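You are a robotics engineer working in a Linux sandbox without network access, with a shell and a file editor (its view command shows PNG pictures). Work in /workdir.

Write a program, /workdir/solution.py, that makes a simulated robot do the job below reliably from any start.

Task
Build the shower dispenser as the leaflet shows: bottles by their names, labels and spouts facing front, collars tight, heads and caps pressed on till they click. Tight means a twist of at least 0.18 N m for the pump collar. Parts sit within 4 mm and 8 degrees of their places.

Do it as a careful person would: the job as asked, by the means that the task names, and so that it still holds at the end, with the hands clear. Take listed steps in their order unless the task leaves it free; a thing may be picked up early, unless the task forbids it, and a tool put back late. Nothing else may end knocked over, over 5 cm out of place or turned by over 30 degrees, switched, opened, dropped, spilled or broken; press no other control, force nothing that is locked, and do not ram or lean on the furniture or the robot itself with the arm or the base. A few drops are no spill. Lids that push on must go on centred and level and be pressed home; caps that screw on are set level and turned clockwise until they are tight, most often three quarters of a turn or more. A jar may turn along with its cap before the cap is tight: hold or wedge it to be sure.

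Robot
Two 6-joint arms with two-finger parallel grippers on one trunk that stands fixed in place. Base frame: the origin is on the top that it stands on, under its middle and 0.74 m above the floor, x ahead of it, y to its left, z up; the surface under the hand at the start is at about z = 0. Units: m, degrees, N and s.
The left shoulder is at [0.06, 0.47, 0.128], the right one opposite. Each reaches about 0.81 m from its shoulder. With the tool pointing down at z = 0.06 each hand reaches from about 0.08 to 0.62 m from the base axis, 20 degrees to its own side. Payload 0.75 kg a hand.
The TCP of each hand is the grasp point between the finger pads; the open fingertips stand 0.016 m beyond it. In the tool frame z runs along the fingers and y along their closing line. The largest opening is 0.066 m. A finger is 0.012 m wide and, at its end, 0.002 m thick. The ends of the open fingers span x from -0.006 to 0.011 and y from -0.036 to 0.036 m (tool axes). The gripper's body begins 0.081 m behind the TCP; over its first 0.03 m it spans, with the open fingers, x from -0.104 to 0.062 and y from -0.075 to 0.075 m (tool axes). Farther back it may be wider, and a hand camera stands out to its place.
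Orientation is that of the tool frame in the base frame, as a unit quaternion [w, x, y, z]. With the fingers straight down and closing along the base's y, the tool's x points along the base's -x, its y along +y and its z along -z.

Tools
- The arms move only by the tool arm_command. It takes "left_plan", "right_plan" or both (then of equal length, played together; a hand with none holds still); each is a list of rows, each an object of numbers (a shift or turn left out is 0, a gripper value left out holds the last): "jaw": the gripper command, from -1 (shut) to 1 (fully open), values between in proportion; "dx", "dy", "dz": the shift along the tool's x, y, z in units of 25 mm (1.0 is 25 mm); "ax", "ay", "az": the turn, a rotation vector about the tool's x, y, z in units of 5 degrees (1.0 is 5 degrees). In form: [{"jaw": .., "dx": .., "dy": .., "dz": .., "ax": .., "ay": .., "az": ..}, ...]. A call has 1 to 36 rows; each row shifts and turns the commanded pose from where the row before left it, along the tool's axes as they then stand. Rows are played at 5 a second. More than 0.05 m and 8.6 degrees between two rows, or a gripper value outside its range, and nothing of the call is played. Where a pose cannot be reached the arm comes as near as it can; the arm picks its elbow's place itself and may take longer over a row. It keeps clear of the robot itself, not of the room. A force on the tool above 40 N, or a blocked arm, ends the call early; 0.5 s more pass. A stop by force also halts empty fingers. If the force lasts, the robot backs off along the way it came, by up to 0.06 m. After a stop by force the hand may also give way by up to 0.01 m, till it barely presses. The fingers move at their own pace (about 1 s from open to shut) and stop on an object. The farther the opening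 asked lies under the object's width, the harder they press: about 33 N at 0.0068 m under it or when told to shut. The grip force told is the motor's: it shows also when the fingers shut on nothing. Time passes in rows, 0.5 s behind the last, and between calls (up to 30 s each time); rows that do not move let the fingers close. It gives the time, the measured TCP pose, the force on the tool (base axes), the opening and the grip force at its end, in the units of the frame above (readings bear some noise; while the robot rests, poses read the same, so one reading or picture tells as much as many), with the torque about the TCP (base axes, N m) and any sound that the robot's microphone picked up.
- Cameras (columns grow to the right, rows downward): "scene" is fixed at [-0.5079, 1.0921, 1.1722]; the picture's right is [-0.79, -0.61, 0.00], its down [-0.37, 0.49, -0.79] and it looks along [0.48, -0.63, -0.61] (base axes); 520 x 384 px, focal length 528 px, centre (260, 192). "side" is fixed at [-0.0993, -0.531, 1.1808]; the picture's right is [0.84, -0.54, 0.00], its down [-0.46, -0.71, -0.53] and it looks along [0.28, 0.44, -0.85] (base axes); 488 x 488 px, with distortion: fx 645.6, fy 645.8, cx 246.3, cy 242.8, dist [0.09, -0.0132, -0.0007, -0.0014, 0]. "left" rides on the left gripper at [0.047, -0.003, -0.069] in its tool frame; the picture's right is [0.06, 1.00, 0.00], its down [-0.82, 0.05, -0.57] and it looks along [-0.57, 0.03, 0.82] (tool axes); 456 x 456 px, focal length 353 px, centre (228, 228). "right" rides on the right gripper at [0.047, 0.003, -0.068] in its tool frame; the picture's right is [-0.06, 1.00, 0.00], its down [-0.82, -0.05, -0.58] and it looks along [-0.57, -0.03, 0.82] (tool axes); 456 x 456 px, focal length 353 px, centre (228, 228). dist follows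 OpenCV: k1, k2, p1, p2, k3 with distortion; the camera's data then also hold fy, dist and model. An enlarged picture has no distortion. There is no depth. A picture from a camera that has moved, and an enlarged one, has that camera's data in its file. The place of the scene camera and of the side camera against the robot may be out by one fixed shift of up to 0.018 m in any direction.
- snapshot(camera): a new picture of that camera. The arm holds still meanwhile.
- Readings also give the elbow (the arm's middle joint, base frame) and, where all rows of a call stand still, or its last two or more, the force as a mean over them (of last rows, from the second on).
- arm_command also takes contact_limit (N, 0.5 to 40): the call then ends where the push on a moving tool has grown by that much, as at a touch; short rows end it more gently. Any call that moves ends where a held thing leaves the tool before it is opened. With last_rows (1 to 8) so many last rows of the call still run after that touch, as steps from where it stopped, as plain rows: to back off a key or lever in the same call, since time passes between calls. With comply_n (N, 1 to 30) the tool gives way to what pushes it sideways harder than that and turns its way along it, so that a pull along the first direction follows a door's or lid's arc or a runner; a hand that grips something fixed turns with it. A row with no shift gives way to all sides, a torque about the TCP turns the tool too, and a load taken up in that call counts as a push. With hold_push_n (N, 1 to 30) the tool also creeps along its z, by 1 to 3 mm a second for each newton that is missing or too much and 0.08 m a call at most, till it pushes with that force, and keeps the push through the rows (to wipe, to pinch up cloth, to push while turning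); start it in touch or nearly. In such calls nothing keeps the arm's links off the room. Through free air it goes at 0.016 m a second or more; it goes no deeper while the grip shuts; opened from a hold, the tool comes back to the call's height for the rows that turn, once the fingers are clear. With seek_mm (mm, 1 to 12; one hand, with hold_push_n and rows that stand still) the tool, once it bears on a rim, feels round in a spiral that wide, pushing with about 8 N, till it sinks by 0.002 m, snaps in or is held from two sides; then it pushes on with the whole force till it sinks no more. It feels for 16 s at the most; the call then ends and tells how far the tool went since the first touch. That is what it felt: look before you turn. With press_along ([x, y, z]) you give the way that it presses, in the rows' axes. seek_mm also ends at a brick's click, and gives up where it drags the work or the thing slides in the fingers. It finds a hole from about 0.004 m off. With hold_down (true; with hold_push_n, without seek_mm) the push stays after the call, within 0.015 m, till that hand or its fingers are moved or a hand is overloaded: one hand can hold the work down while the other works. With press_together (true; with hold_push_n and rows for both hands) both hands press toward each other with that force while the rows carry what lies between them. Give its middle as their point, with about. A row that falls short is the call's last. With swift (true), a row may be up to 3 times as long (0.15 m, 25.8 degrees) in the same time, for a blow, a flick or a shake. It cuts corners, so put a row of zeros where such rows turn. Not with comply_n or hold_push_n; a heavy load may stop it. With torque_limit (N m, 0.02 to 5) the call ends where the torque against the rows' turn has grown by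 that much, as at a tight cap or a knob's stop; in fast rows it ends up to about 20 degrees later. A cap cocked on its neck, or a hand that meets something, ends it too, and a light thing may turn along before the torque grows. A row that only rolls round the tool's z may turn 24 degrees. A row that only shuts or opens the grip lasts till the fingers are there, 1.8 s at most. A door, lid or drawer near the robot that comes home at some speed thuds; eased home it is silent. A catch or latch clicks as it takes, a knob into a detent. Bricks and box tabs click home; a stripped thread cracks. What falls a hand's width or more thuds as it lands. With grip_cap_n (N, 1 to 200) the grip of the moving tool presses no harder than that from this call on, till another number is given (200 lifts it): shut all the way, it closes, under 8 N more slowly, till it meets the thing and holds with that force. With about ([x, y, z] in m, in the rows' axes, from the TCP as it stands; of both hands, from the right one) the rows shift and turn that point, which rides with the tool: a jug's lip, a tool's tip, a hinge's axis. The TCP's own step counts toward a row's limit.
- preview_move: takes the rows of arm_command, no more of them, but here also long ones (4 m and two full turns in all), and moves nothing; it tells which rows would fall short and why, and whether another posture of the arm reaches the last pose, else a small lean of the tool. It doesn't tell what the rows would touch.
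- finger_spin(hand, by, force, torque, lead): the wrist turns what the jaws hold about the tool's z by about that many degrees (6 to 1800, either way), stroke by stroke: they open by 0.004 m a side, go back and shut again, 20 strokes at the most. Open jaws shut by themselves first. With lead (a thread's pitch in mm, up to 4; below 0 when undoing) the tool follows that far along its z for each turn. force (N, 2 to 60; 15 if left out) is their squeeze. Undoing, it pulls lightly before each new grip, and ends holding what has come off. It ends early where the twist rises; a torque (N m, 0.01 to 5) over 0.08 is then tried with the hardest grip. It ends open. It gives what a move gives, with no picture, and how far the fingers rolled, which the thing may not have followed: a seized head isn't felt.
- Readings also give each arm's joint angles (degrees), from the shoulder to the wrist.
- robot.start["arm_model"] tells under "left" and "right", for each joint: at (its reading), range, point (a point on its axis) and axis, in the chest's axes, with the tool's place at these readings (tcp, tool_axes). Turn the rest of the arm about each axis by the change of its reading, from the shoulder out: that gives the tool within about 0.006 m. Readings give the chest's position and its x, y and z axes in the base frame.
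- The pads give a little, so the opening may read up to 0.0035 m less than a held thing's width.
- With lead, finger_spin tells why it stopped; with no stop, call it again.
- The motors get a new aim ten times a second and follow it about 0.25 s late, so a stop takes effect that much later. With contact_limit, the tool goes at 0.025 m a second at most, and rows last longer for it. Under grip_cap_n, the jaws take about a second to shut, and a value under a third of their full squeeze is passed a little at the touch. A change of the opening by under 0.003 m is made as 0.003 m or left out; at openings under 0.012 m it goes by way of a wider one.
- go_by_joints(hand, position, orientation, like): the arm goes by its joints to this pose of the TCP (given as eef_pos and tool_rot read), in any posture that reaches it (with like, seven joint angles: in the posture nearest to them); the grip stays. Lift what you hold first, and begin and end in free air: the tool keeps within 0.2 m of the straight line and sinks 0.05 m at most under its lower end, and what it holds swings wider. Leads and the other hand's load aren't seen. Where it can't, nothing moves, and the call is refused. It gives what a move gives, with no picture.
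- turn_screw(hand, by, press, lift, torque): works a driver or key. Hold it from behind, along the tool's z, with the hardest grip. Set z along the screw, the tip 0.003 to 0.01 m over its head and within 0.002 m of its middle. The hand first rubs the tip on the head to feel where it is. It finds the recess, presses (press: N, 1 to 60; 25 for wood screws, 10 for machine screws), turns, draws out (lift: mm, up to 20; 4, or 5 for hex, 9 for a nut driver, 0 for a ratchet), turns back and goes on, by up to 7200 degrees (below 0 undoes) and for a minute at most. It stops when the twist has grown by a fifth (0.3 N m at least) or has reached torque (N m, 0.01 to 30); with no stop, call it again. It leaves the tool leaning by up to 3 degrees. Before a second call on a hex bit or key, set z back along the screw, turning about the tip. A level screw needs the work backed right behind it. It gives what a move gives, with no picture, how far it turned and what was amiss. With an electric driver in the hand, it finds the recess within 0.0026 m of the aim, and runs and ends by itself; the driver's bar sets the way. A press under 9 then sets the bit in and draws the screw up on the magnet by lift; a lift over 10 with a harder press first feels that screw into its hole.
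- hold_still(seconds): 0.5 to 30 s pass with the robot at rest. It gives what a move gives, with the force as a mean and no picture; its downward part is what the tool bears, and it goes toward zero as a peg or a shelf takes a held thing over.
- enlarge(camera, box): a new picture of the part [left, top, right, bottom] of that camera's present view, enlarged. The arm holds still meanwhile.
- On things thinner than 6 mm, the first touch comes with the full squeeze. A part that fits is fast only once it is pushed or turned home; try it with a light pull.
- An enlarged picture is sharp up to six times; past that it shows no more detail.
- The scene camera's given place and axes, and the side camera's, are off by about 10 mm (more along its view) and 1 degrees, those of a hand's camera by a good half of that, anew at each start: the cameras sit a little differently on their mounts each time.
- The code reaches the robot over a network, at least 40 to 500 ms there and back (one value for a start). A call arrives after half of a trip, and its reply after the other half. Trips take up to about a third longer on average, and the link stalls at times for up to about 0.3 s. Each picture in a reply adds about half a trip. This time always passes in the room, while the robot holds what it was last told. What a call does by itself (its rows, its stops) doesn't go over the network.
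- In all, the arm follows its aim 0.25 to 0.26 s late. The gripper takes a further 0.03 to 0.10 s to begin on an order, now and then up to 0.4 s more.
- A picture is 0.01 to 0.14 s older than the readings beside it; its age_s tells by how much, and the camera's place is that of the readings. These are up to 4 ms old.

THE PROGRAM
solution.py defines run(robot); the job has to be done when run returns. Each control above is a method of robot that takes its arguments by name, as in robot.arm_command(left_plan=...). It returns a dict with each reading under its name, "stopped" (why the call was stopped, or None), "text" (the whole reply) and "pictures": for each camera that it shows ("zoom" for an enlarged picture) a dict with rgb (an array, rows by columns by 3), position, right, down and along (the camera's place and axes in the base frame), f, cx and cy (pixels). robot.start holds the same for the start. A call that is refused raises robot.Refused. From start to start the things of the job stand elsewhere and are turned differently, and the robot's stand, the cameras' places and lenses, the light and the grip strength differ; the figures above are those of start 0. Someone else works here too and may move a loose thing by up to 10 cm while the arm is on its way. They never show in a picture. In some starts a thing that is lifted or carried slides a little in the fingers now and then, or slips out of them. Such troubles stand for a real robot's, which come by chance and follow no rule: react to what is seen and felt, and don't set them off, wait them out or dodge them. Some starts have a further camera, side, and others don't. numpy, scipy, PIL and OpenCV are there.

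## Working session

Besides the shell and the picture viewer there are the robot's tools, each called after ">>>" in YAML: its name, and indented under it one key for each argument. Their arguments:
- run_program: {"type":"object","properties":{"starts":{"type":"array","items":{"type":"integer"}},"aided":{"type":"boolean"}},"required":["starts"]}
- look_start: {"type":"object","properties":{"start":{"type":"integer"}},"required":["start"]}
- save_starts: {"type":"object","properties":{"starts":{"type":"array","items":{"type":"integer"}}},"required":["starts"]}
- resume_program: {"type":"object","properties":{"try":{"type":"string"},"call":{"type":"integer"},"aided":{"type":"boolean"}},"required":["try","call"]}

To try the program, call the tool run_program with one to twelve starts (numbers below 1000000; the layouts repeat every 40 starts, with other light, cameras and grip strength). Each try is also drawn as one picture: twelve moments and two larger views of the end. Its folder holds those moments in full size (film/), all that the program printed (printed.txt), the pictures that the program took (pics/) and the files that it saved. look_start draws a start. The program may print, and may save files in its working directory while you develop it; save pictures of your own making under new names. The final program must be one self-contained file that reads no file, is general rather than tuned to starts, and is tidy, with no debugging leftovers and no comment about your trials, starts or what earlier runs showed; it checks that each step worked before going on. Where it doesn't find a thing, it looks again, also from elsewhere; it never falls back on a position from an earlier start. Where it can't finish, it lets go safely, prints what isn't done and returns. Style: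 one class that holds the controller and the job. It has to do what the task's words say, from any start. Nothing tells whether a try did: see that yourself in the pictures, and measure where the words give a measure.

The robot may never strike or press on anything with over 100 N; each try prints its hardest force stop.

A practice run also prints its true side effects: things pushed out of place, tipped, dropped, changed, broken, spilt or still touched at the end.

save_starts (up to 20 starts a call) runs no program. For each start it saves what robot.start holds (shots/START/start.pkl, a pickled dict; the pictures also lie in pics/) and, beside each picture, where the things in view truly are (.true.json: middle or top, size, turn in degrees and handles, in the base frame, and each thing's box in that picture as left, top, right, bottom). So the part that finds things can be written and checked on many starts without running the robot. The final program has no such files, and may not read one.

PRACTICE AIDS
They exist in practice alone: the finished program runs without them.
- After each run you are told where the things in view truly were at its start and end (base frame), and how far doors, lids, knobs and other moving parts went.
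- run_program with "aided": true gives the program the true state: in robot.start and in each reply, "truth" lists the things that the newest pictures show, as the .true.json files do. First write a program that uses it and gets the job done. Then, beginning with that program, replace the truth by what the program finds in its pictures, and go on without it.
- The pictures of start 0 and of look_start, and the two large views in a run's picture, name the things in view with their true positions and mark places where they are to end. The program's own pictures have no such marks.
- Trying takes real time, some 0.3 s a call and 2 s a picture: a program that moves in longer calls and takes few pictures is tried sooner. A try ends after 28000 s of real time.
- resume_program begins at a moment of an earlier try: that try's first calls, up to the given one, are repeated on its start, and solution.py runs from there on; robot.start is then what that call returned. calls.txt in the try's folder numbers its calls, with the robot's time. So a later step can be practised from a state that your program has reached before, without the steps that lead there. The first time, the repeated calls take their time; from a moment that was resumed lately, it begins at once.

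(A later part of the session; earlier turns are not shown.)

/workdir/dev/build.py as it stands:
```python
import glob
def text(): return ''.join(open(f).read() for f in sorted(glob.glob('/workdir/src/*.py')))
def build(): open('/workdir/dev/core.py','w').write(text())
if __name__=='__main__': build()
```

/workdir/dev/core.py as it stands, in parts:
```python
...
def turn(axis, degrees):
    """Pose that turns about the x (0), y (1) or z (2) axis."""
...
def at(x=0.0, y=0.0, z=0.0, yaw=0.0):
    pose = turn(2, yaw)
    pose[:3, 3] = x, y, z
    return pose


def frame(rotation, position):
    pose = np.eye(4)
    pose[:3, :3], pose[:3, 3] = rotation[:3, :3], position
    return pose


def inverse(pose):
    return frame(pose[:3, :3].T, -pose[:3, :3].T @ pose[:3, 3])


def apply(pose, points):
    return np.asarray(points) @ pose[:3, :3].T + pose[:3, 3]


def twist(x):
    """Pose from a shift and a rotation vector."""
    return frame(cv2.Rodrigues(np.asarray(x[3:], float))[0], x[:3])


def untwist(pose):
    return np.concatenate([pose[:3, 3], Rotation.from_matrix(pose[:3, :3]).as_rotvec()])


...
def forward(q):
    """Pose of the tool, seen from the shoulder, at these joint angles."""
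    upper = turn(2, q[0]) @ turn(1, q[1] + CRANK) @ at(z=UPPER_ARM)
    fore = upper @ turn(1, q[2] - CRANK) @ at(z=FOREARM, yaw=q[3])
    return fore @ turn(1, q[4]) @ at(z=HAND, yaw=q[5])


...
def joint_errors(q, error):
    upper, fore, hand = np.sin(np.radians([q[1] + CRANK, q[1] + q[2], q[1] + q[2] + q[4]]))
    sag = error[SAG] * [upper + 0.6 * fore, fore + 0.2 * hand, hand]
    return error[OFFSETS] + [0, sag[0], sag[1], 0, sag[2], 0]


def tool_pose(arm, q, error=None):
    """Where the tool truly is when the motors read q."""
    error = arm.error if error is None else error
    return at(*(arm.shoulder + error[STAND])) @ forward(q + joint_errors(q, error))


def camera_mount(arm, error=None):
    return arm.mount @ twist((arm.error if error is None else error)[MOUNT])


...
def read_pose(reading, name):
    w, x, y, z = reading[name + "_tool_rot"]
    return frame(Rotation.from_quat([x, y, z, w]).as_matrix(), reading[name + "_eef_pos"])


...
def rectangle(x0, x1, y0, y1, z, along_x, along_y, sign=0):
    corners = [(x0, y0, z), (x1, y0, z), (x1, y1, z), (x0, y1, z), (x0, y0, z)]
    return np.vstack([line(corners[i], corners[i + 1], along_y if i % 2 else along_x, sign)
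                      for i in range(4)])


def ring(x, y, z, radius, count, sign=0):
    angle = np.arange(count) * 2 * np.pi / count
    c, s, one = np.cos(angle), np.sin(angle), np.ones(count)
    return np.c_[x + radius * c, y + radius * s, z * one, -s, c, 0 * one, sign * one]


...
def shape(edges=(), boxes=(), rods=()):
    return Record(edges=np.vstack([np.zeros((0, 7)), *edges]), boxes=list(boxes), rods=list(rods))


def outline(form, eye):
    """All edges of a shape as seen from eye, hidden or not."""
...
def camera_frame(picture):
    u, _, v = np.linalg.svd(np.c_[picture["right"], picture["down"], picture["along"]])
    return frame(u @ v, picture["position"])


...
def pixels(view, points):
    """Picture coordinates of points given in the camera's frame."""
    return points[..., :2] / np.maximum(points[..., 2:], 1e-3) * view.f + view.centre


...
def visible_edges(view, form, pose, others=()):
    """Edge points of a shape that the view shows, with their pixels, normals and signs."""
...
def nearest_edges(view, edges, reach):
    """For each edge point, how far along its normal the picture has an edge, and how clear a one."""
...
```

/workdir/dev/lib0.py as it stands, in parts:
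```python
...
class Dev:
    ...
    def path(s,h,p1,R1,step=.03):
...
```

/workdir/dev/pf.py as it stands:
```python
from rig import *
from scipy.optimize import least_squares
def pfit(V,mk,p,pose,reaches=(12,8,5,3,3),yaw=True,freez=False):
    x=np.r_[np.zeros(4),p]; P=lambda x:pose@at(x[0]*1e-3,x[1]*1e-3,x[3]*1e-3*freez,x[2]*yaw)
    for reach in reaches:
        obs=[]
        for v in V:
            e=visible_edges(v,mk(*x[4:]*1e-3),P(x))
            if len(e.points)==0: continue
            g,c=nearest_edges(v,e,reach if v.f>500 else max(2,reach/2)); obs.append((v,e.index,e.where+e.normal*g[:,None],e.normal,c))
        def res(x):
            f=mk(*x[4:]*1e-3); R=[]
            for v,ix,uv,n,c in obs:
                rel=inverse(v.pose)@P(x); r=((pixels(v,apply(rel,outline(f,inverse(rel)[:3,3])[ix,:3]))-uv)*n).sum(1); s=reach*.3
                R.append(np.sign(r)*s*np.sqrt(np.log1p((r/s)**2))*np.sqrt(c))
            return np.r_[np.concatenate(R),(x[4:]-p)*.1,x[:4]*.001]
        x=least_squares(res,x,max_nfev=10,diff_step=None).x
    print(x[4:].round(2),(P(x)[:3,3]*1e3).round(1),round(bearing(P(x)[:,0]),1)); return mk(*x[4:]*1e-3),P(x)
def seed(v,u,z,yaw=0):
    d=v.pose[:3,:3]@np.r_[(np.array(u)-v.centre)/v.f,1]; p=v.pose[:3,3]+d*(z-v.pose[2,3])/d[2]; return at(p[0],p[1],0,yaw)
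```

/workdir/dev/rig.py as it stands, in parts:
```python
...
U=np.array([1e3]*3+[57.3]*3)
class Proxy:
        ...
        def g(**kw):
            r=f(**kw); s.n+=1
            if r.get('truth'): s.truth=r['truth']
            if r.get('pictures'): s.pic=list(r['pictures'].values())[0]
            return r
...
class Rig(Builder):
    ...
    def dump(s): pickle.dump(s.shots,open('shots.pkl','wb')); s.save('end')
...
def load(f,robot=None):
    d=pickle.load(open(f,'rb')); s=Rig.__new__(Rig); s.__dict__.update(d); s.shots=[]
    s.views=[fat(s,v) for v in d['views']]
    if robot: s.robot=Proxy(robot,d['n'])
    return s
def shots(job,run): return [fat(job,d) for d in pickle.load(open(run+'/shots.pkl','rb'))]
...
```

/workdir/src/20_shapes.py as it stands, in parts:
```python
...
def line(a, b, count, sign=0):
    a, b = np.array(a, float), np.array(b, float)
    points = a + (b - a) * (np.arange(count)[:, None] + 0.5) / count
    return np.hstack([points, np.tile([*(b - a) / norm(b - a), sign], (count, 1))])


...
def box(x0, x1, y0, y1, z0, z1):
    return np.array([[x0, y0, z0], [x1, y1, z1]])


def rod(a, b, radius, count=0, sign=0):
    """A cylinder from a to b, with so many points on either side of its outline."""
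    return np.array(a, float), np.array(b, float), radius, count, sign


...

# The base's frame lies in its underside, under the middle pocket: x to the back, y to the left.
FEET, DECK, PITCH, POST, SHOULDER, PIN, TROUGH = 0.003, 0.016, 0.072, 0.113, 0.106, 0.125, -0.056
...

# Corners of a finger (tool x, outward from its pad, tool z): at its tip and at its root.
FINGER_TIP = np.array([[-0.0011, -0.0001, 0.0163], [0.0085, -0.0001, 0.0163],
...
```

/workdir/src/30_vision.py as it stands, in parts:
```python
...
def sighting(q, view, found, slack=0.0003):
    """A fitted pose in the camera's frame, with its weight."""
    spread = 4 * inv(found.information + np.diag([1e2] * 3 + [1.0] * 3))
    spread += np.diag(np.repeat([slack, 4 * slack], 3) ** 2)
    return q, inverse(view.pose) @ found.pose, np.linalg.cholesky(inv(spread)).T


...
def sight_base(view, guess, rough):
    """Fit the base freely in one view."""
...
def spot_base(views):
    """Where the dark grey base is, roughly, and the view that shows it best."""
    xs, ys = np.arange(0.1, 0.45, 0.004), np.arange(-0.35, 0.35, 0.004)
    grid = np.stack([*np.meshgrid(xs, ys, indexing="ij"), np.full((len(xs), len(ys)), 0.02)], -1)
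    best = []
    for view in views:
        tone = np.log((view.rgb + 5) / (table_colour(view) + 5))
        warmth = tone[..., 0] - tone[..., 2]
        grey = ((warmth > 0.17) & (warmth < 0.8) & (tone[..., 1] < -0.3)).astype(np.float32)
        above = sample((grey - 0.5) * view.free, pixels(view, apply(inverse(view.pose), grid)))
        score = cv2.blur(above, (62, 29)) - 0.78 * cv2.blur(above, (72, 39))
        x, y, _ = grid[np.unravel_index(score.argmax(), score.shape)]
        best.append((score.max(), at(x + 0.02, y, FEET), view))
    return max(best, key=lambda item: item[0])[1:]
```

```bash
cd /workdir/dev; cat > c10.py <<'E'
from pf import *
run='../runs/013_start1'; j=load(run+'/end.ck'); A=[v for v in shots(j,run)+j.views if len(visible_edges(v,BASE,j.base).points)>130]
names='x0 x1 y zb t0 t1 ty tz rim rz pitch post sh pin rp rq'.split(); p0=np.array([-78,38,125,0,-74,-38,100,23,28,30,72,113,106,125,5.9,3.4])
def mk(x0,x1,y,zb,t0,t1,ty,tz,rim,rz,pitch,post,sh,pin,rp,rq):
    return shape([rectangle(x0,x1,-y,y,DECK,20,40),rectangle(x0,x1,-y,y,zb,8,16,-1),rectangle(t0,t1,-ty,ty,tz,4,16,1),*[rectangle(-rim,rim,k-rim,k+rim,rz,8,8,1) for k in(-pitch,0,pitch)],*[ring(0,k,z,r,10) for k in(-post,post) for z,r in((sh,rp),(pin,rq))]],
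      [box(x0,x1,-y,y,zb,DECK),box(t0,t1,-ty,ty,DECK,tz),*[box(-rim,rim,k-rim,k+rim,DECK,rz) for k in(-pitch,0,pitch)]],[*[rod((0,k,DECK),(0,k,sh),rp,16) for k in(-post,post)],*[rod((0,k,sh),(0,k,pin),rq,6) for k in(-post,post)]])
G=np.repeat(np.arange(22),[20,40,20,40,8,16,8,16,4,16,4,16,32,32,32,10,10,10,10,32,32,24])
x=np.r_[j.arms[0].error/ERROR_SPREAD,j.arms[1].error/ERROR_SPREAD,p0,0,0,0,0]
def setx(x):
    for i,a in enumerate(j.arms): a.error=x[18*i:18*i+18]*ERROR_SPREAD
    for v in A: v.pose=tool_pose(v.arm,v.q)@camera_mount(v.arm); v.f=v.pic['f']*(1+.01*x[-4+(v.arm.side<0)])
for reach,lens in((3,0),(2,0),(2,1)):
    setx(x); f=mk(*x[36:-4]*1e-3); obs=[]
    for v in A:
        e=visible_edges(v,f,j.base); g,c=nearest_edges(v,e,reach); obs.append((v,e.index,e.where+e.normal*g[:,None],e.normal,c))
    def res(x,raw=0):
        setx(x); f=mk(*x[36:-4]*1e-3); R=[]
        for v,ix,uv,n,c in obs:
            rel=inverse(v.pose)@j.base; u=pixels(v,apply(rel,outline(f,inverse(rel)[:3,3])[ix,:3]))-v.centre; u=u*(1+.01*x[-2+(v.arm.side<0)]*(u**2).sum(1,keepdims=True)/v.f**2)+v.centre
            r=((u-uv)*n).sum(1); s=.4; R.append(r if raw else np.sign(r)*s*np.sqrt(np.log1p((r/s)**2))*np.sqrt(c))
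        return np.concatenate(R) if raw else np.r_[np.concatenate(R),x[:36],(x[36:-4]-p0)*.3,x[-4:]*(1 if lens else 1e3)]
    o=least_squares(res,x,max_nfev=6); x=o.x; print(o.cost,dict(zip(names,x[36:].round(1).tolist())),x[-4:].round(2))
    for a in j.arms: print('  ',a.error[:9].round(2),(a.error[STAND]*1e3).round(1),(a.error[MOUNT]*U).round(2))
r=res(x,1); g=np.concatenate([G[o[1]] for o in obs]); c=np.concatenate([o[4] for o in obs])
for k in range(22): m=(g==k)&(c>.5); print(k,'%.2f %.2f %.2f'%(c[g==k].mean(),np.median(r[m]),np.median(abs(r[m]))),end=' | ')
E
time python c10.py
```

```text
2125.3104809288384 {'x0': -77.8, 'x1': 37.5, 'y': 124.6, 'zb': -1.8, 't0': -73.9, 't1': -38.0, 'ty': 100.0, 'tz': 22.2, 'rim': 28.1, 'rz': 29.0, 'pitch': 71.9, 'post': 112.9, 'sh': 105.1, 'pin': 123.6, 'rp': 5.8, 'rq': 3.4} [ 0. -0.  0.  0.]
   [ 1.3  -0.53 -0.32 -3.82  3.47 -2.15  0.15  0.38 -0.3 ] [-2.5 -1.8 -5.2] [  1.03  -0.96 -14.92   0.18  -0.09  -0.22]
   [-0.05  0.09 -0.3   0.1  -0.44  0.62  0.07  0.15 -0.08] [-15.   -2.9  -5.4] [-1.66  0.99  4.67 -0.72  0.41  0.35]
1847.6287722236348 {'x0': -77.8, 'x1': 37.5, 'y': 124.6, 'zb': -2.0, 't0': -73.9, 't1': -38.0, 'ty': 100.0, 'tz': 22.1, 'rim': 28.1, 'rz': 29.0, 'pitch': 71.9, 'post': 113.0, 'sh': 105.1, 'pin': 123.6, 'rp': 5.8, 'rq': 3.4} [-0. -0.  0.  0.]
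   [ 1.35 -0.5  -0.39 -3.74  3.43 -2.12  0.15  0.48 -0.37] [-3.6 -1.9 -5. ] [  1.56  -0.76 -15.03   0.19  -0.15  -0.27]
   [-0.05  0.1  -0.31  0.1  -0.44  0.62  0.07  0.15 -0.07] [-15.   -2.9  -5.4] [-1.64  0.96  4.66 -0.72  0.4   0.34]
1835.9677986156657 {'x0': -77.8, 'x1': 37.5, 'y': 124.7, 'zb': -2.0, 't0': -73.9, 't1': -38.0, 'ty': 100.0, 'tz': 22.1, 'rim': 28.1, 'rz': 28.9, 'pitch': 71.9, 'post': 113.0, 'sh': 105.1, 'pin': 123.6, 'rp': 5.8, 'rq': 3.4} [-0.01 -0.09  0.54  0.  ]
   [ 1.39 -0.53 -0.43 -3.71  3.39 -2.09  0.17  0.55 -0.39] [-4.3 -2.  -4.9] [  1.82  -0.53 -15.35   0.22  -0.18  -0.29]
   [-0.05  0.11 -0.29  0.1  -0.45  0.62  0.06  0.13 -0.06] [-15.   -3.   -5.3] [-1.65  0.9   4.9  -0.73  0.41  0.35]
0 0.98 -0.08 0.27 | 1 1.00 0.00 0.23 | 2 0.99 0.04 0.19 | 3 0.99 -0.00 0.19 | 4 1.00 -0.01 0.14 | 5 0.73 -0.85 0.96 | 6 0.97 0.11 0.27 | 7 0.82 -1.24 1.26 | 8 0.54 -0.09 0.19 | 9 1.00 0.01 0.15 | 10 0.72 0.18 0.32 | 11 0.86 0.03 0.21 | 12 0.90 -0.02 0.20 | 13 0.99 0.05 0.20 | 14 0.95 0.04 0.21 | 15 0.98 0.11 0.41 | 16 0.98 0.01 0.48 | 17 0.97 0.10 0.45 | 18 0.96 -0.00 0.49 | 19 0.98 -0.07 0.45 | 20 0.97 -0.19 0.52 | 21 0.97 -0.06 0.53 | 
real	0m38.356s
user	0m41.802s
sys	0m0.626s
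```

```bash
cd /workdir/dev; python - <<'E'
from rig import *
L=pickle.load(open('../runs/008_start1/log.pkl','rb'))
for h,sg in(('left',1),('right',-1)):
    for e in [e for e in L if e['cam']==h][2:11:1 if sg>0 else 3]:
        r=e['r']; q=np.array(r[h+'_joint angles'])[[0,1,3,4,5,6]]*[-sg,1,1,-sg,1,-sg]; P=at(-.06,-.47*sg,-.128)@read_pose(r,h)
        print(q,(untwist(inverse(forward(q))@P)*U).round(2),(untwist(inverse(read_pose(r,h))@camera_frame(e['pic']))*U).round(2))
E
```

```text
[-61.  -25.  101.    0.7 104.2  -1.1] [-0.31  0.22  0.25 -0.03 -0.04 -0.14] [ 47.26  -2.93 -68.32 -28.1  -26.51  83.66]
[-96.1 -24.4 100.7   1.  104.4  -1.1] [-0.27 -0.03 -0.01 -0.04 -0.07 -0.14] [ 47.14  -3.02 -68.17 -28.05 -26.54  83.68]
[-68.9 -10.4  88.6   1.1 102.5  -0.4] [-0.14 -0.29  0.01  0.07 -0.14 -0.03] [ 47.02  -3.   -68.32 -28.07 -26.39  83.62]
[ -78.4   23.3   57.9    4.2   70.2 -156.3] [-0.27  0.03  0.03 -0.01 -0.15 -0.  ] [ 46.73  -2.56 -68.63 -27.99 -26.35  83.62]
[-84.1  27.4  52.6   4.2  86.  -92.1] [ 0.07 -0.04 -0.    0.06 -0.04  0.01] [ 47.15  -2.74 -68.58 -28.17 -26.33  83.65]
[-72.5  26.2  58.1   1.1  92.5  -0.3] [-0.09  0.35 -0.66 -0.05 -0.09 -0.03] [ 47.04  -2.95 -68.09 -28.07 -26.5   83.6 ]
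[-72.5 -14.3 110.2   1.3  60.6  -0.6] [-0.02 -0.26  0.2  -0.01 -0.12  0.08] [ 46.88  -2.44 -68.48 -28.07 -26.45  83.55]
[-60.6  27.5  51.8  -2.   86.6  91.2] [-0.27  0.01 -0.15 -0.01  0.05 -0.02] [ 47.14  -2.82 -68.33 -28.17 -26.54  83.82]
[-67.2  17.5  64.8  -1.8  65.  164.9] [-0.34  0.31  0.02 -0.04 -0.06 -0.04] [ 46.75  -2.86 -68.38 -27.99 -26.44  83.61]
[ 60.4 -25.1 100.8  -0.3 104.3   0.5] [ 0.05 -0.32  0.03 -0.03  0.02 -0.02] [ 45.93   3.67 -68.21 -26.77 -28.54  90.14]
[ 73.6  -3.9  90.1  -3.7  74.  159. ] [ 0.08  0.13 -0.12 -0.09  0.03 -0.03] [ 47.5    2.69 -67.44 -26.87 -28.56  90.26]
[ 65.1 -57.4 134.7  -0.6  77.6   0.4] [-0.12  0.12 -0.37 -0.06 -0.11  0.  ] [ 47.     2.97 -68.24 -26.76 -28.5   90.2 ]
```

```bash
cd /workdir; python - <<'E'
s=open('src/20_shapes.py').read()
a=s.index("# The base's frame"); b=s.index('# Corners of a finger')
s=s[:a]+'''# The base's frame lies on the table under the middle pocket, x to the back, y to the left.
DECK, KERB, RIM, SHOULDER, PIN = 0.021, 0.027, 0.034, 0.11, 0.1286
PITCH, POST, TROUGH = 0.072, 0.113, -0.056
BASE = shape(
    [rectangle(-0.0777, 0.0376, -0.1247, 0.1247, DECK, 20, 40),
     *[line((0.0376, y, 0.003), (-0.0777, y, 0.003), 10) for y in (-0.1247, 0.1247)],
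     rectangle(-0.074, -0.038, -0.1, 0.1, KERB, 4, 16, 1),
     *[rectangle(-0.028, 0.028, y - 0.028, y + 0.028, RIM, 8, 8, 1) for y in (-PITCH, 0, PITCH)],
     *[ring(0, y, z, r, 10) for y in (-POST, POST) for z, r in ((SHOULDER, 0.0058), (PIN, 0.0034))]],
    [box(-0.0777, 0.0376, -0.1247, 0.1247, 0.003, DECK), box(-0.074, -0.038, -0.1, 0.1, DECK, KERB),
     *[box(-0.028, 0.028, y - 0.028, y + 0.028, DECK, RIM) for y in (-PITCH, 0, PITCH)]],
    [*[rod((0, y, DECK), (0, y, SHOULDER), 0.0058, 16) for y in (-POST, POST)],
     *[rod((0, y, SHOULDER), (0, y, PIN), 0.0034, 6) for y in (-POST, POST)]])

'''+s[b:]
open('src/20_shapes.py','w').write(s)
s=open('src/30_vision.py').read().replace("at(x + 0.02, y, FEET)","at(x + 0.02, y)"); open('src/30_vision.py','w').write(s)
E
cd dev; cat > c11.py <<'E'
from pf import *
run='../runs/013_start1'; j=load(run+'/end.ck'); A=shots(j,run)+j.views; B=j.base@at(z=-.005)
for arm in j.arms:
    S=[]
    for v in A:
        if v.arm is arm:
            f=sight_base(v,B,False)
            if f.quality>.65 and f.count>130: S.append(sighting(v.q,v,f))
    def fk(q,e,g):
        q=q+joint_errors(q,e); t=lambda k:twist(g[6*k:6*k+6])
        return at(*(arm.shoulder+e[STAND]))@t(0)@turn(2,q[0])@t(1)@turn(1,q[1]+CRANK)@at(z=UPPER_ARM)@t(2)@turn(1,q[2]-CRANK)@t(3)@at(z=FOREARM,yaw=q[3])@t(4)@turn(1,q[4])@t(5)@at(z=HAND,yaw=q[5])
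    def res(x,ks):
        e=x[:18]*ERROR_SPREAD; g=np.zeros(36); g[ks]=x[18:]*.01; m=camera_mount(arm,e); _,s0,W0=arm.sightings[0]
        return np.r_[np.concatenate([W@untwist(inverse(j.base)@fk(q,e,g)@m@s) for q,s,W in S]),W0@untwist(m@s0),x]
    o=least_squares(res,arm.error/ERROR_SPREAD,args=([],)); e=o.x*ERROR_SPREAD; print(len(S),o.cost,e[:9].round(2),(e[STAND]*1e3).round(1),(e[MOUNT]*U).round(2))
    from scipy.optimize._numdiff import approx_derivative as ad
    x=np.r_[o.x,np.zeros(36)]; K=list(range(36)); J=ad(res,x,args=(K,),method='2-point'); r=res(x,K); out=[]
    for k in K:
        M=J[:,list(range(18))+[18+k]]; d=np.linalg.lstsq(M,-r,rcond=None)[0]; out.append((round(.5*((r+M@d)**2).sum(),1),k//6,k%6,round(d[-1]*.01*U[k%6],2)))
    print(np.array(sorted(out)[:4]))
E
python c11.py
```

```text
46 201.10494199540105 [ 1.16 -0.63 -0.16 -3.87  3.39 -2.25  0.18  0.38 -0.39] [-0.9 -1.3  0.6] [  0.31  -1.53 -14.24   0.11  -0.02  -0.2 ]
[[110.     2.     3.    -0.23]
 [117.2    3.     3.     0.33]
 [117.5    1.     3.    -0.8 ]
 [121.5    4.     3.     0.31]]
46 21.89649911746897 [-0.09  0.07 -0.27  0.08 -0.47  0.39  0.07  0.11 -0.  ] [-15.4  -3.   -0.2] [-1.4   0.82  5.08 -0.7   0.27  0.48]
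[[15.7   0.    4.   -0.19]
 [19.5   0.    3.   -0.16]
 [19.9   1.    3.   -0.1 ]
 [20.    3.    3.    0.06]]
```

```bash
cd /workdir/dev
cat > c12.py <<'E'
from pf import *
from scipy.optimize._numdiff import approx_derivative as ad
run='../runs/013_start1'; j=load(run+'/end.ck'); A=shots(j,run)+j.views; B=j.base@at(z=-.005); arm=j.arms[0]; S=[]; T=[]
for v in A:
    if v.arm is arm:
        f=sight_base(v,B,False)
        if f.quality>.65 and f.count>130: S.append(sighting(v.q,v,f)); T.append(v.tag if len(v.tag) else np.zeros(6))
def fk(q,e,g,d):
    r=np.radians(q); q=q+joint_errors(q,e)+57.3*(g[36:42]*r+g[42:48]*np.sin(r)+g[48:54]*np.cos(r)+g[54:60]*d); t=lambda k:twist(g[6*k:6*k+6])
    return at(*(arm.shoulder+e[STAND]))@t(0)@turn(2,q[0])@t(1)@turn(1,q[1]+CRANK)@at(z=UPPER_ARM)@t(2)@turn(1,q[2]-CRANK)@t(3)@at(z=FOREARM,yaw=q[3])@t(4)@turn(1,q[4])@t(5)@at(z=HAND,yaw=q[5])
def res(x,ks):
    e=x[:18]*ERROR_SPREAD; g=np.zeros(60); g[ks]=x[18:]*.01; m=camera_mount(arm,e); _,s0,W0=arm.sightings[0]
    return np.r_[np.concatenate([W@untwist(inverse(j.base)@fk(q,e,g,d)@m@s) for (q,s,W),d in zip(S,T)]),W0@untwist(m@s0),x]
o=least_squares(res,arm.error/ERROR_SPREAD,args=([],)); x=np.r_[o.x,np.zeros(60)]; K=list(range(60)); J=ad(res,x,args=(K,),method='2-point'); r=res(x,K)
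print(norm(r[:6*len(S)+6].reshape(-1,6),axis=1).round(1))
for n in(1,2,3):
    out=[]
    for ks in itertools.combinations(K,n):
        M=J[:,list(range(18))+[18+k for k in ks]]; d=solve(M.T@M,-M.T@r); out.append((round(.5*((r+M@d)**2).sum(),1),*[z for k,v in zip(ks,d[18:]) for z in(k//6,k%6,round(v*.01*(U[k%6] if k<36 else 57.3),2))]))
    print(np.array(sorted(out)[:4]))
E
python c12.py
```

```text
[2.5 2.3 1.8 3.8 1.7 2.1 2.  2.  1.5 2.2 0.9 2.1 1.4 1.9 2.  1.8 1.  1.6 1.7 2.1 2.1 2.  4.1 2.9 1.4 0.8 5.2 1.  1.2 2.6 9.9 2.3 2.7 2.1 2.1 4.7 1.3 3.9 1.4 1.4 4.2 3.1 2.1 1.8 4.3 4.5 2.4]
[[110.     2.     3.    -0.23]
 [117.2    3.     3.     0.33]
 [117.5    1.     3.    -0.8 ]
 [121.5    4.     3.     0.31]]
[[73.6   0.    4.    0.53  2.    3.   -0.21]
 [87.7   1.    3.   -0.49  2.    3.   -0.15]
 [87.8   0.    4.    0.48  3.    3.    0.29]
 [88.8   0.    4.    0.62  5.    3.    0.5 ]]
[[63.6   0.    4.    0.53  2.    3.   -0.22  8.    1.    0.58]
 [64.4   0.    4.    0.54  2.    3.   -0.21  7.    4.    0.47]
 [65.6   0.    4.    0.54  2.    3.   -0.22  6.    2.   -0.23]
 [66.    0.    4.    0.58  2.    3.   -0.23  2.    5.    0.26]]
```

```bash
cd /workdir/dev; cat > c13.py <<'E'
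from pf import *
import copy
from scipy.optimize._numdiff import approx_derivative as ad
run='../runs/013_start1'; j=load(run+'/end.ck'); A=shots(j,run)+j.views; B=j.base@at(z=-.005)
for arm in j.arms:
    V=[(v,sight_base(v,B,False)) for v in A if v.arm is arm]; V=[(v,f) for v,f in V if f.quality>.65 and f.count>130]; print(np.mean([v.pic['age_s'] for v,f in V]),V[0][0].f)
    def sight(l):
        y,x=(np.mgrid[:456,:456]-227.5).astype(np.float32); r2=(x*x+y*y)/353**2; S=[]
        mx=x*(1+l[0]*r2+l[1]+l[2])+l[3]*353+l[5]*y+227.5; my=y*(1+l[0]*r2+l[1]-l[2])+l[4]*353+227.5
        for v,f in V:
            w=copy.copy(v); w.tone=cv2.remap(v.tone,np.float32(mx),np.float32(my),cv2.INTER_LANCZOS4); g=fit([w],BASE,f.pose,(.03,)*3+(6,)*3,(4,3,2,2)); S.append((v.q,sighting(v.q,v,g)[1],sighting(v.q,v,f)[2]))
        return S
    def res(x,S):
        e=x*ERROR_SPREAD; m=camera_mount(arm,e); _,s0,W0=arm.sightings[0]
        return np.r_[np.concatenate([W@untwist(inverse(j.base)@tool_pose(arm,q,e)@m@s) for q,s,W in S]),W0@untwist(m@s0),x]
    S=sight(np.zeros(6)); o=least_squares(res,arm.error/ERROR_SPREAD,args=(S,)); r=o.fun; st=np.array([.02,.005,.005,.005,.005,.005])
    JL=np.array([res(o.x,sight(d))-r for d in np.diag(st)]).T; print(o.cost)
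    for ks in [[k] for k in range(6)]+[list(range(6))]:
        M=np.c_[o.jac,JL[:,ks]]; d=solve(M.T@M,-M.T@r); print(ks,round(.5*((r+M@d)**2).sum(),1),d[18:]*st[ks])
    if arm.side>0:
        e=o.x*ERROR_SPREAD
        for (q,s,W),rr in zip(S,r[:6*len(S)].reshape(-1,6)):
            if norm(rr)>3: print(q.round(),(untwist(inverse(j.base)@tool_pose(arm,q,e)@camera_mount(arm,e)@s)*U).round(2))
E
python c13.py
```

```text
0.029326086956521735 353.2
201.24429827454327
[0] 200.1 [0.006]
[1] 201.2 [0.0005]
[2] 201.2 [0.0002]
[3] 200.9 [0.0016]
[4] 201.1 [0.0007]
[5] 200.8 [-0.0012]
[0, 1, 2, 3, 4, 5] 198.7 [ 0.0072 -0.0001  0.0004  0.0014  0.0011 -0.0016]
[-78.  13.  55.   5. 100.  -9.] [-0.64 -0.74  0.73 -0.09 -0.41 -0.04]
[-75. -15. 123.   4.  32.   3.] [ 1.3   0.64  0.77  0.03 -0.24  0.03]
[-76. -34. 135.   8.  37.   4.] [ 1.5   2.3   0.17  0.15 -0.25  0.03]
[-72. -29. 137.   5.  24.  26.] [ 2.91  2.7  -1.16  0.35 -0.28  0.09]
[-57.  -6. 100. -10.  49. 118.] [-0.11  1.2  -0.9   0.6  -0.16  0.15]
[-95. -30. 106.   0. 107.   0.] [ 1.3   2.2   0.4   0.21 -0.2   0.07]
[ -79.   32.   42.    3.   77. -156.] [ 0.44 -0.11  0.    0.22 -0.84  0.26]
[-85.  30.  49.   3.  86. -91.] [ 0.06 -0.01  0.29 -0.08 -0.83  0.17]
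[-61.  30.  46.  -3.  87.  92.] [-1.48 -0.36 -0.83  0.35  0.08  0.25]
[-67.  21.  57.  -4.  68. 161.] [-0.09  0.17 -0.41  0.59 -0.48  0.27]
0.027956521739130435 353.2
21.657571297648605
[0] 21.5 [-0.0014]
[1] 21.7 [-0.]
[2] 21.6 [0.0001]
[3] 21.7 [-0.0001]
[4] 20.7 [-0.0025]
[5] 21.5 [0.0006]
[0, 1, 2, 3, 4, 5] 20.4 [ 0.0019  0.0001 -0.0001 -0.0001 -0.0032  0.0005]
```

```bash
cd /workdir/dev; cat > c14.py <<'E'
from pf import *
if not os.path.exists('S13.pkl'):
    run='../runs/013_start1'; j=load(run+'/end.ck'); A=shots(j,run)+j.views; B=j.base@at(z=-.005)
    pickle.dump((j.base,[(arm,[sighting(v.q,v,f) for v,f in[(v,sight_base(v,B,False)) for v in A if v.arm is arm] if f.quality>.65 and f.count>130]) for arm in j.arms]),open('S13.pkl','wb'))
base,D=pickle.load(open('S13.pkl','rb')); arm,S=D[0]
def torques(q,c):
    F=turn(1,q[1]+q[2]); G=F@turn(2,q[3]); H=G@turn(1,q[4])@turn(2,q[5]); com=H[:3,:3]@[c,0,1]
    return np.array([-np.cross(a,com)[2] for a in(F[:3,2],G[:3,1],H[:3,2])])
def play(c,t0):
    def f(q,e,g):
        q=q+joint_errors(q,e); t=torques(q,c); q[3:]+=g[:3]*t+g[3:6]*np.tanh(t/t0); return forward(q)
    return f,6
def lin(q,e,g):
    d=joint_errors(q,e); T=forward(q); s=untwist(inverse(T)@forward(q+d)); l=untwist(inverse(T)@forward(q+d*1e-3))*1e3
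    return T@twist(l+(s-l)*(1+np.repeat(g[:2],3)))
def scale(q,e,g):
    T=forward(q); s=untwist(inverse(T)@forward(q+joint_errors(q,e))); s[:3]*=1+g[0]; return T@twist(s)
def cart(q,e,g):
    T=forward(q+joint_errors(q,e)); return frame(twist(np.r_[0,0,0,g[:3]*.05])@T,T[:3,3])
def harm(k): return (lambda q,e,g:forward(q+joint_errors(q,e)+g[:6]*np.sin(np.radians(k*q))+g[6:]*np.cos(np.radians(k*q)))),12
def coup(q,e,g): return forward(q+joint_errors(q,e)+g.reshape(6,6)@np.radians(q-[-75,0,90,0,70,0]))
H={'lin':(lin,2),'scale':(scale,1),'cart':(cart,3),'h1':harm(1),'h2':harm(2),'h3':harm(3),'coup':(coup,36),**{f'play{c},{t}':play(c,t) for c in(-.15,0,.15) for t in(.03,.2)}}
for name,(f,n) in H.items():
    def res(x):
        e=x[:18]*ERROR_SPREAD; m=camera_mount(arm,e); _,s0,W0=arm.sightings[0]; O=inverse(base)@at(*(arm.shoulder+e[STAND]))
        return np.r_[np.concatenate([W@untwist(O@f(q,e,x[18:])@m@s) for q,s,W in S]),W0@untwist(m@s0),x]
    o=least_squares(res,np.r_[arm.error/ERROR_SPREAD,np.zeros(n)],max_nfev=8); e=o.x[:18]*ERROR_SPREAD; print(name,round(o.cost,1),o.x[18:30].round(2),e[:9].round(2),(e[STAND]*1e3).round(0))
E
time python c14.py
```

```text
lin 135.2 [1.09 2.93] [ 1.31 -0.7   0.   -3.99  3.21 -2.04  0.2   0.27 -0.16] [-1. -1.  0.]
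scale 186.0 [-0.18] [ 1.23 -1.03 -0.38 -3.97  3.62 -2.14  0.27  0.72 -0.38] [-1. -1. -0.]
cart 100.5 [ 0.03  0.13 -0.27] [ 1.41 -0.67 -0.63 -3.77  3.24 -2.49  0.2   0.76 -0.35] [-2. -1.  0.]
h1 185.0 [-0.36  0.24 -0.09  0.24  0.53  0.    0.24  0.44 -0.04  0.15  0.03 -0.07] [ 0.74 -0.89  0.59 -4.    2.8  -2.22 -0.07 -0.16 -0.18] [-1. -2.  1.]
h2 186.1 [-0.16 -0.03 -0.04  0.08  0.01  0.02 -0.16  0.12  0.03  0.27 -0.17  0.01] [ 0.92 -0.78  0.5  -4.12  3.17 -2.3   0.24 -0.18 -0.16] [-1. -2.  1.]
h3 186.7 [ 0.03 -0.04  0.02  0.05 -0.07  0.03 -0.09  0.07  0.01  0.17 -0.05  0.01] [ 1.06 -0.77  0.5  -4.03  3.33 -2.29  0.25 -0.2  -0.31] [-1. -2.  0.]
coup 53.7 [-0.18  0.1  -0.13 -0.33  0.4   0.01  0.02  0.16  0.19  0.22 -0.05  0.03] [ 0.68 -0.79  0.81 -4.15  2.4  -2.43  0.03  0.23  0.5 ] [ 5. -1.  3.]
play-0.15,0.03 189.9 [ 0.68  1.09  0.03 -0.06  0.81 -0.05] [ 1.13 -0.49 -0.13 -3.87  2.58 -2.28  0.14  0.22 -1.36] [-1. -1.  0.]
play-0.15,0.2 184.9 [ 0.8   0.51 -0.03 -0.18  0.4  -0.13] [ 1.14 -0.42  0.08 -3.87  3.16 -2.26  0.06  0.02 -1.14] [-1. -1.  0.]
play0,0.03 195.6 [-0.04 -0.43 -0.   -0.    0.06  0.  ] [ 1.16 -0.56 -0.05 -3.86  3.37 -2.26  0.11  0.28 -0.13] [-1. -1.  0.]
play0,0.2 188.2 [ 0.02 -0.5   0.   -0.03  0.21  0.  ] [ 1.15 -0.48  0.13 -3.86  3.36 -2.26  0.07  0.05 -0.27] [-1. -1.  0.]
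play0.15,0.03 184.4 [-0.12 -0.85 -0.33  0.01  0.06  0.07] [ 1.17 -0.26 -0.27 -3.86  3.39 -2.24  0.04  0.19  0.29] [-1. -0.  0.]
play0.15,0.2 183.4 [ 0.08 -0.94  0.01 -0.02  0.15  0.14] [ 1.17 -0.26 -0.12 -3.86  3.4  -2.23  0.04  0.06  0.22] [-1. -0.  0.]
real	0m12.296s
user	0m13.363s
sys	0m0.596s
```

```bash
cd /workdir; ls; ls src dev; wc -l src/*
```

```text
dev
pics
runs
shots
solution.py
src
start0
view
dev:
S13.pkl
__pycache__
a1.py
a2.py
a3.py
a4.py
a5.py
b1.py
b2.py
b3.py
build.py
c1.py
c10.py
c11.py
c12.py
c13.py
c14.py
c2.py
c3.py
c4.py
c5.py
c6.py
c7.py
c8.py
c9.py
cal.pkl
collect.py
core.py
e1.py
e2.py
e3.py
e4.py
e5.py
lib0.py
m.py
mont.py
off.py
pf.py
post.pkl
rig.py
top.py
tr.py
tray8.pkl
tray8b.pkl
truth.py
vis0.py

src:
00_head.py
10_geometry.py
20_shapes.py
22_parts.py
30_vision.py
35_motion.py
40_job.py
   10 src/00_head.py
  156 src/10_geometry.py
  119 src/20_shapes.py
   55 src/22_parts.py
  194 src/30_vision.py
   63 src/35_motion.py
   95 src/40_job.py
  692 total
```

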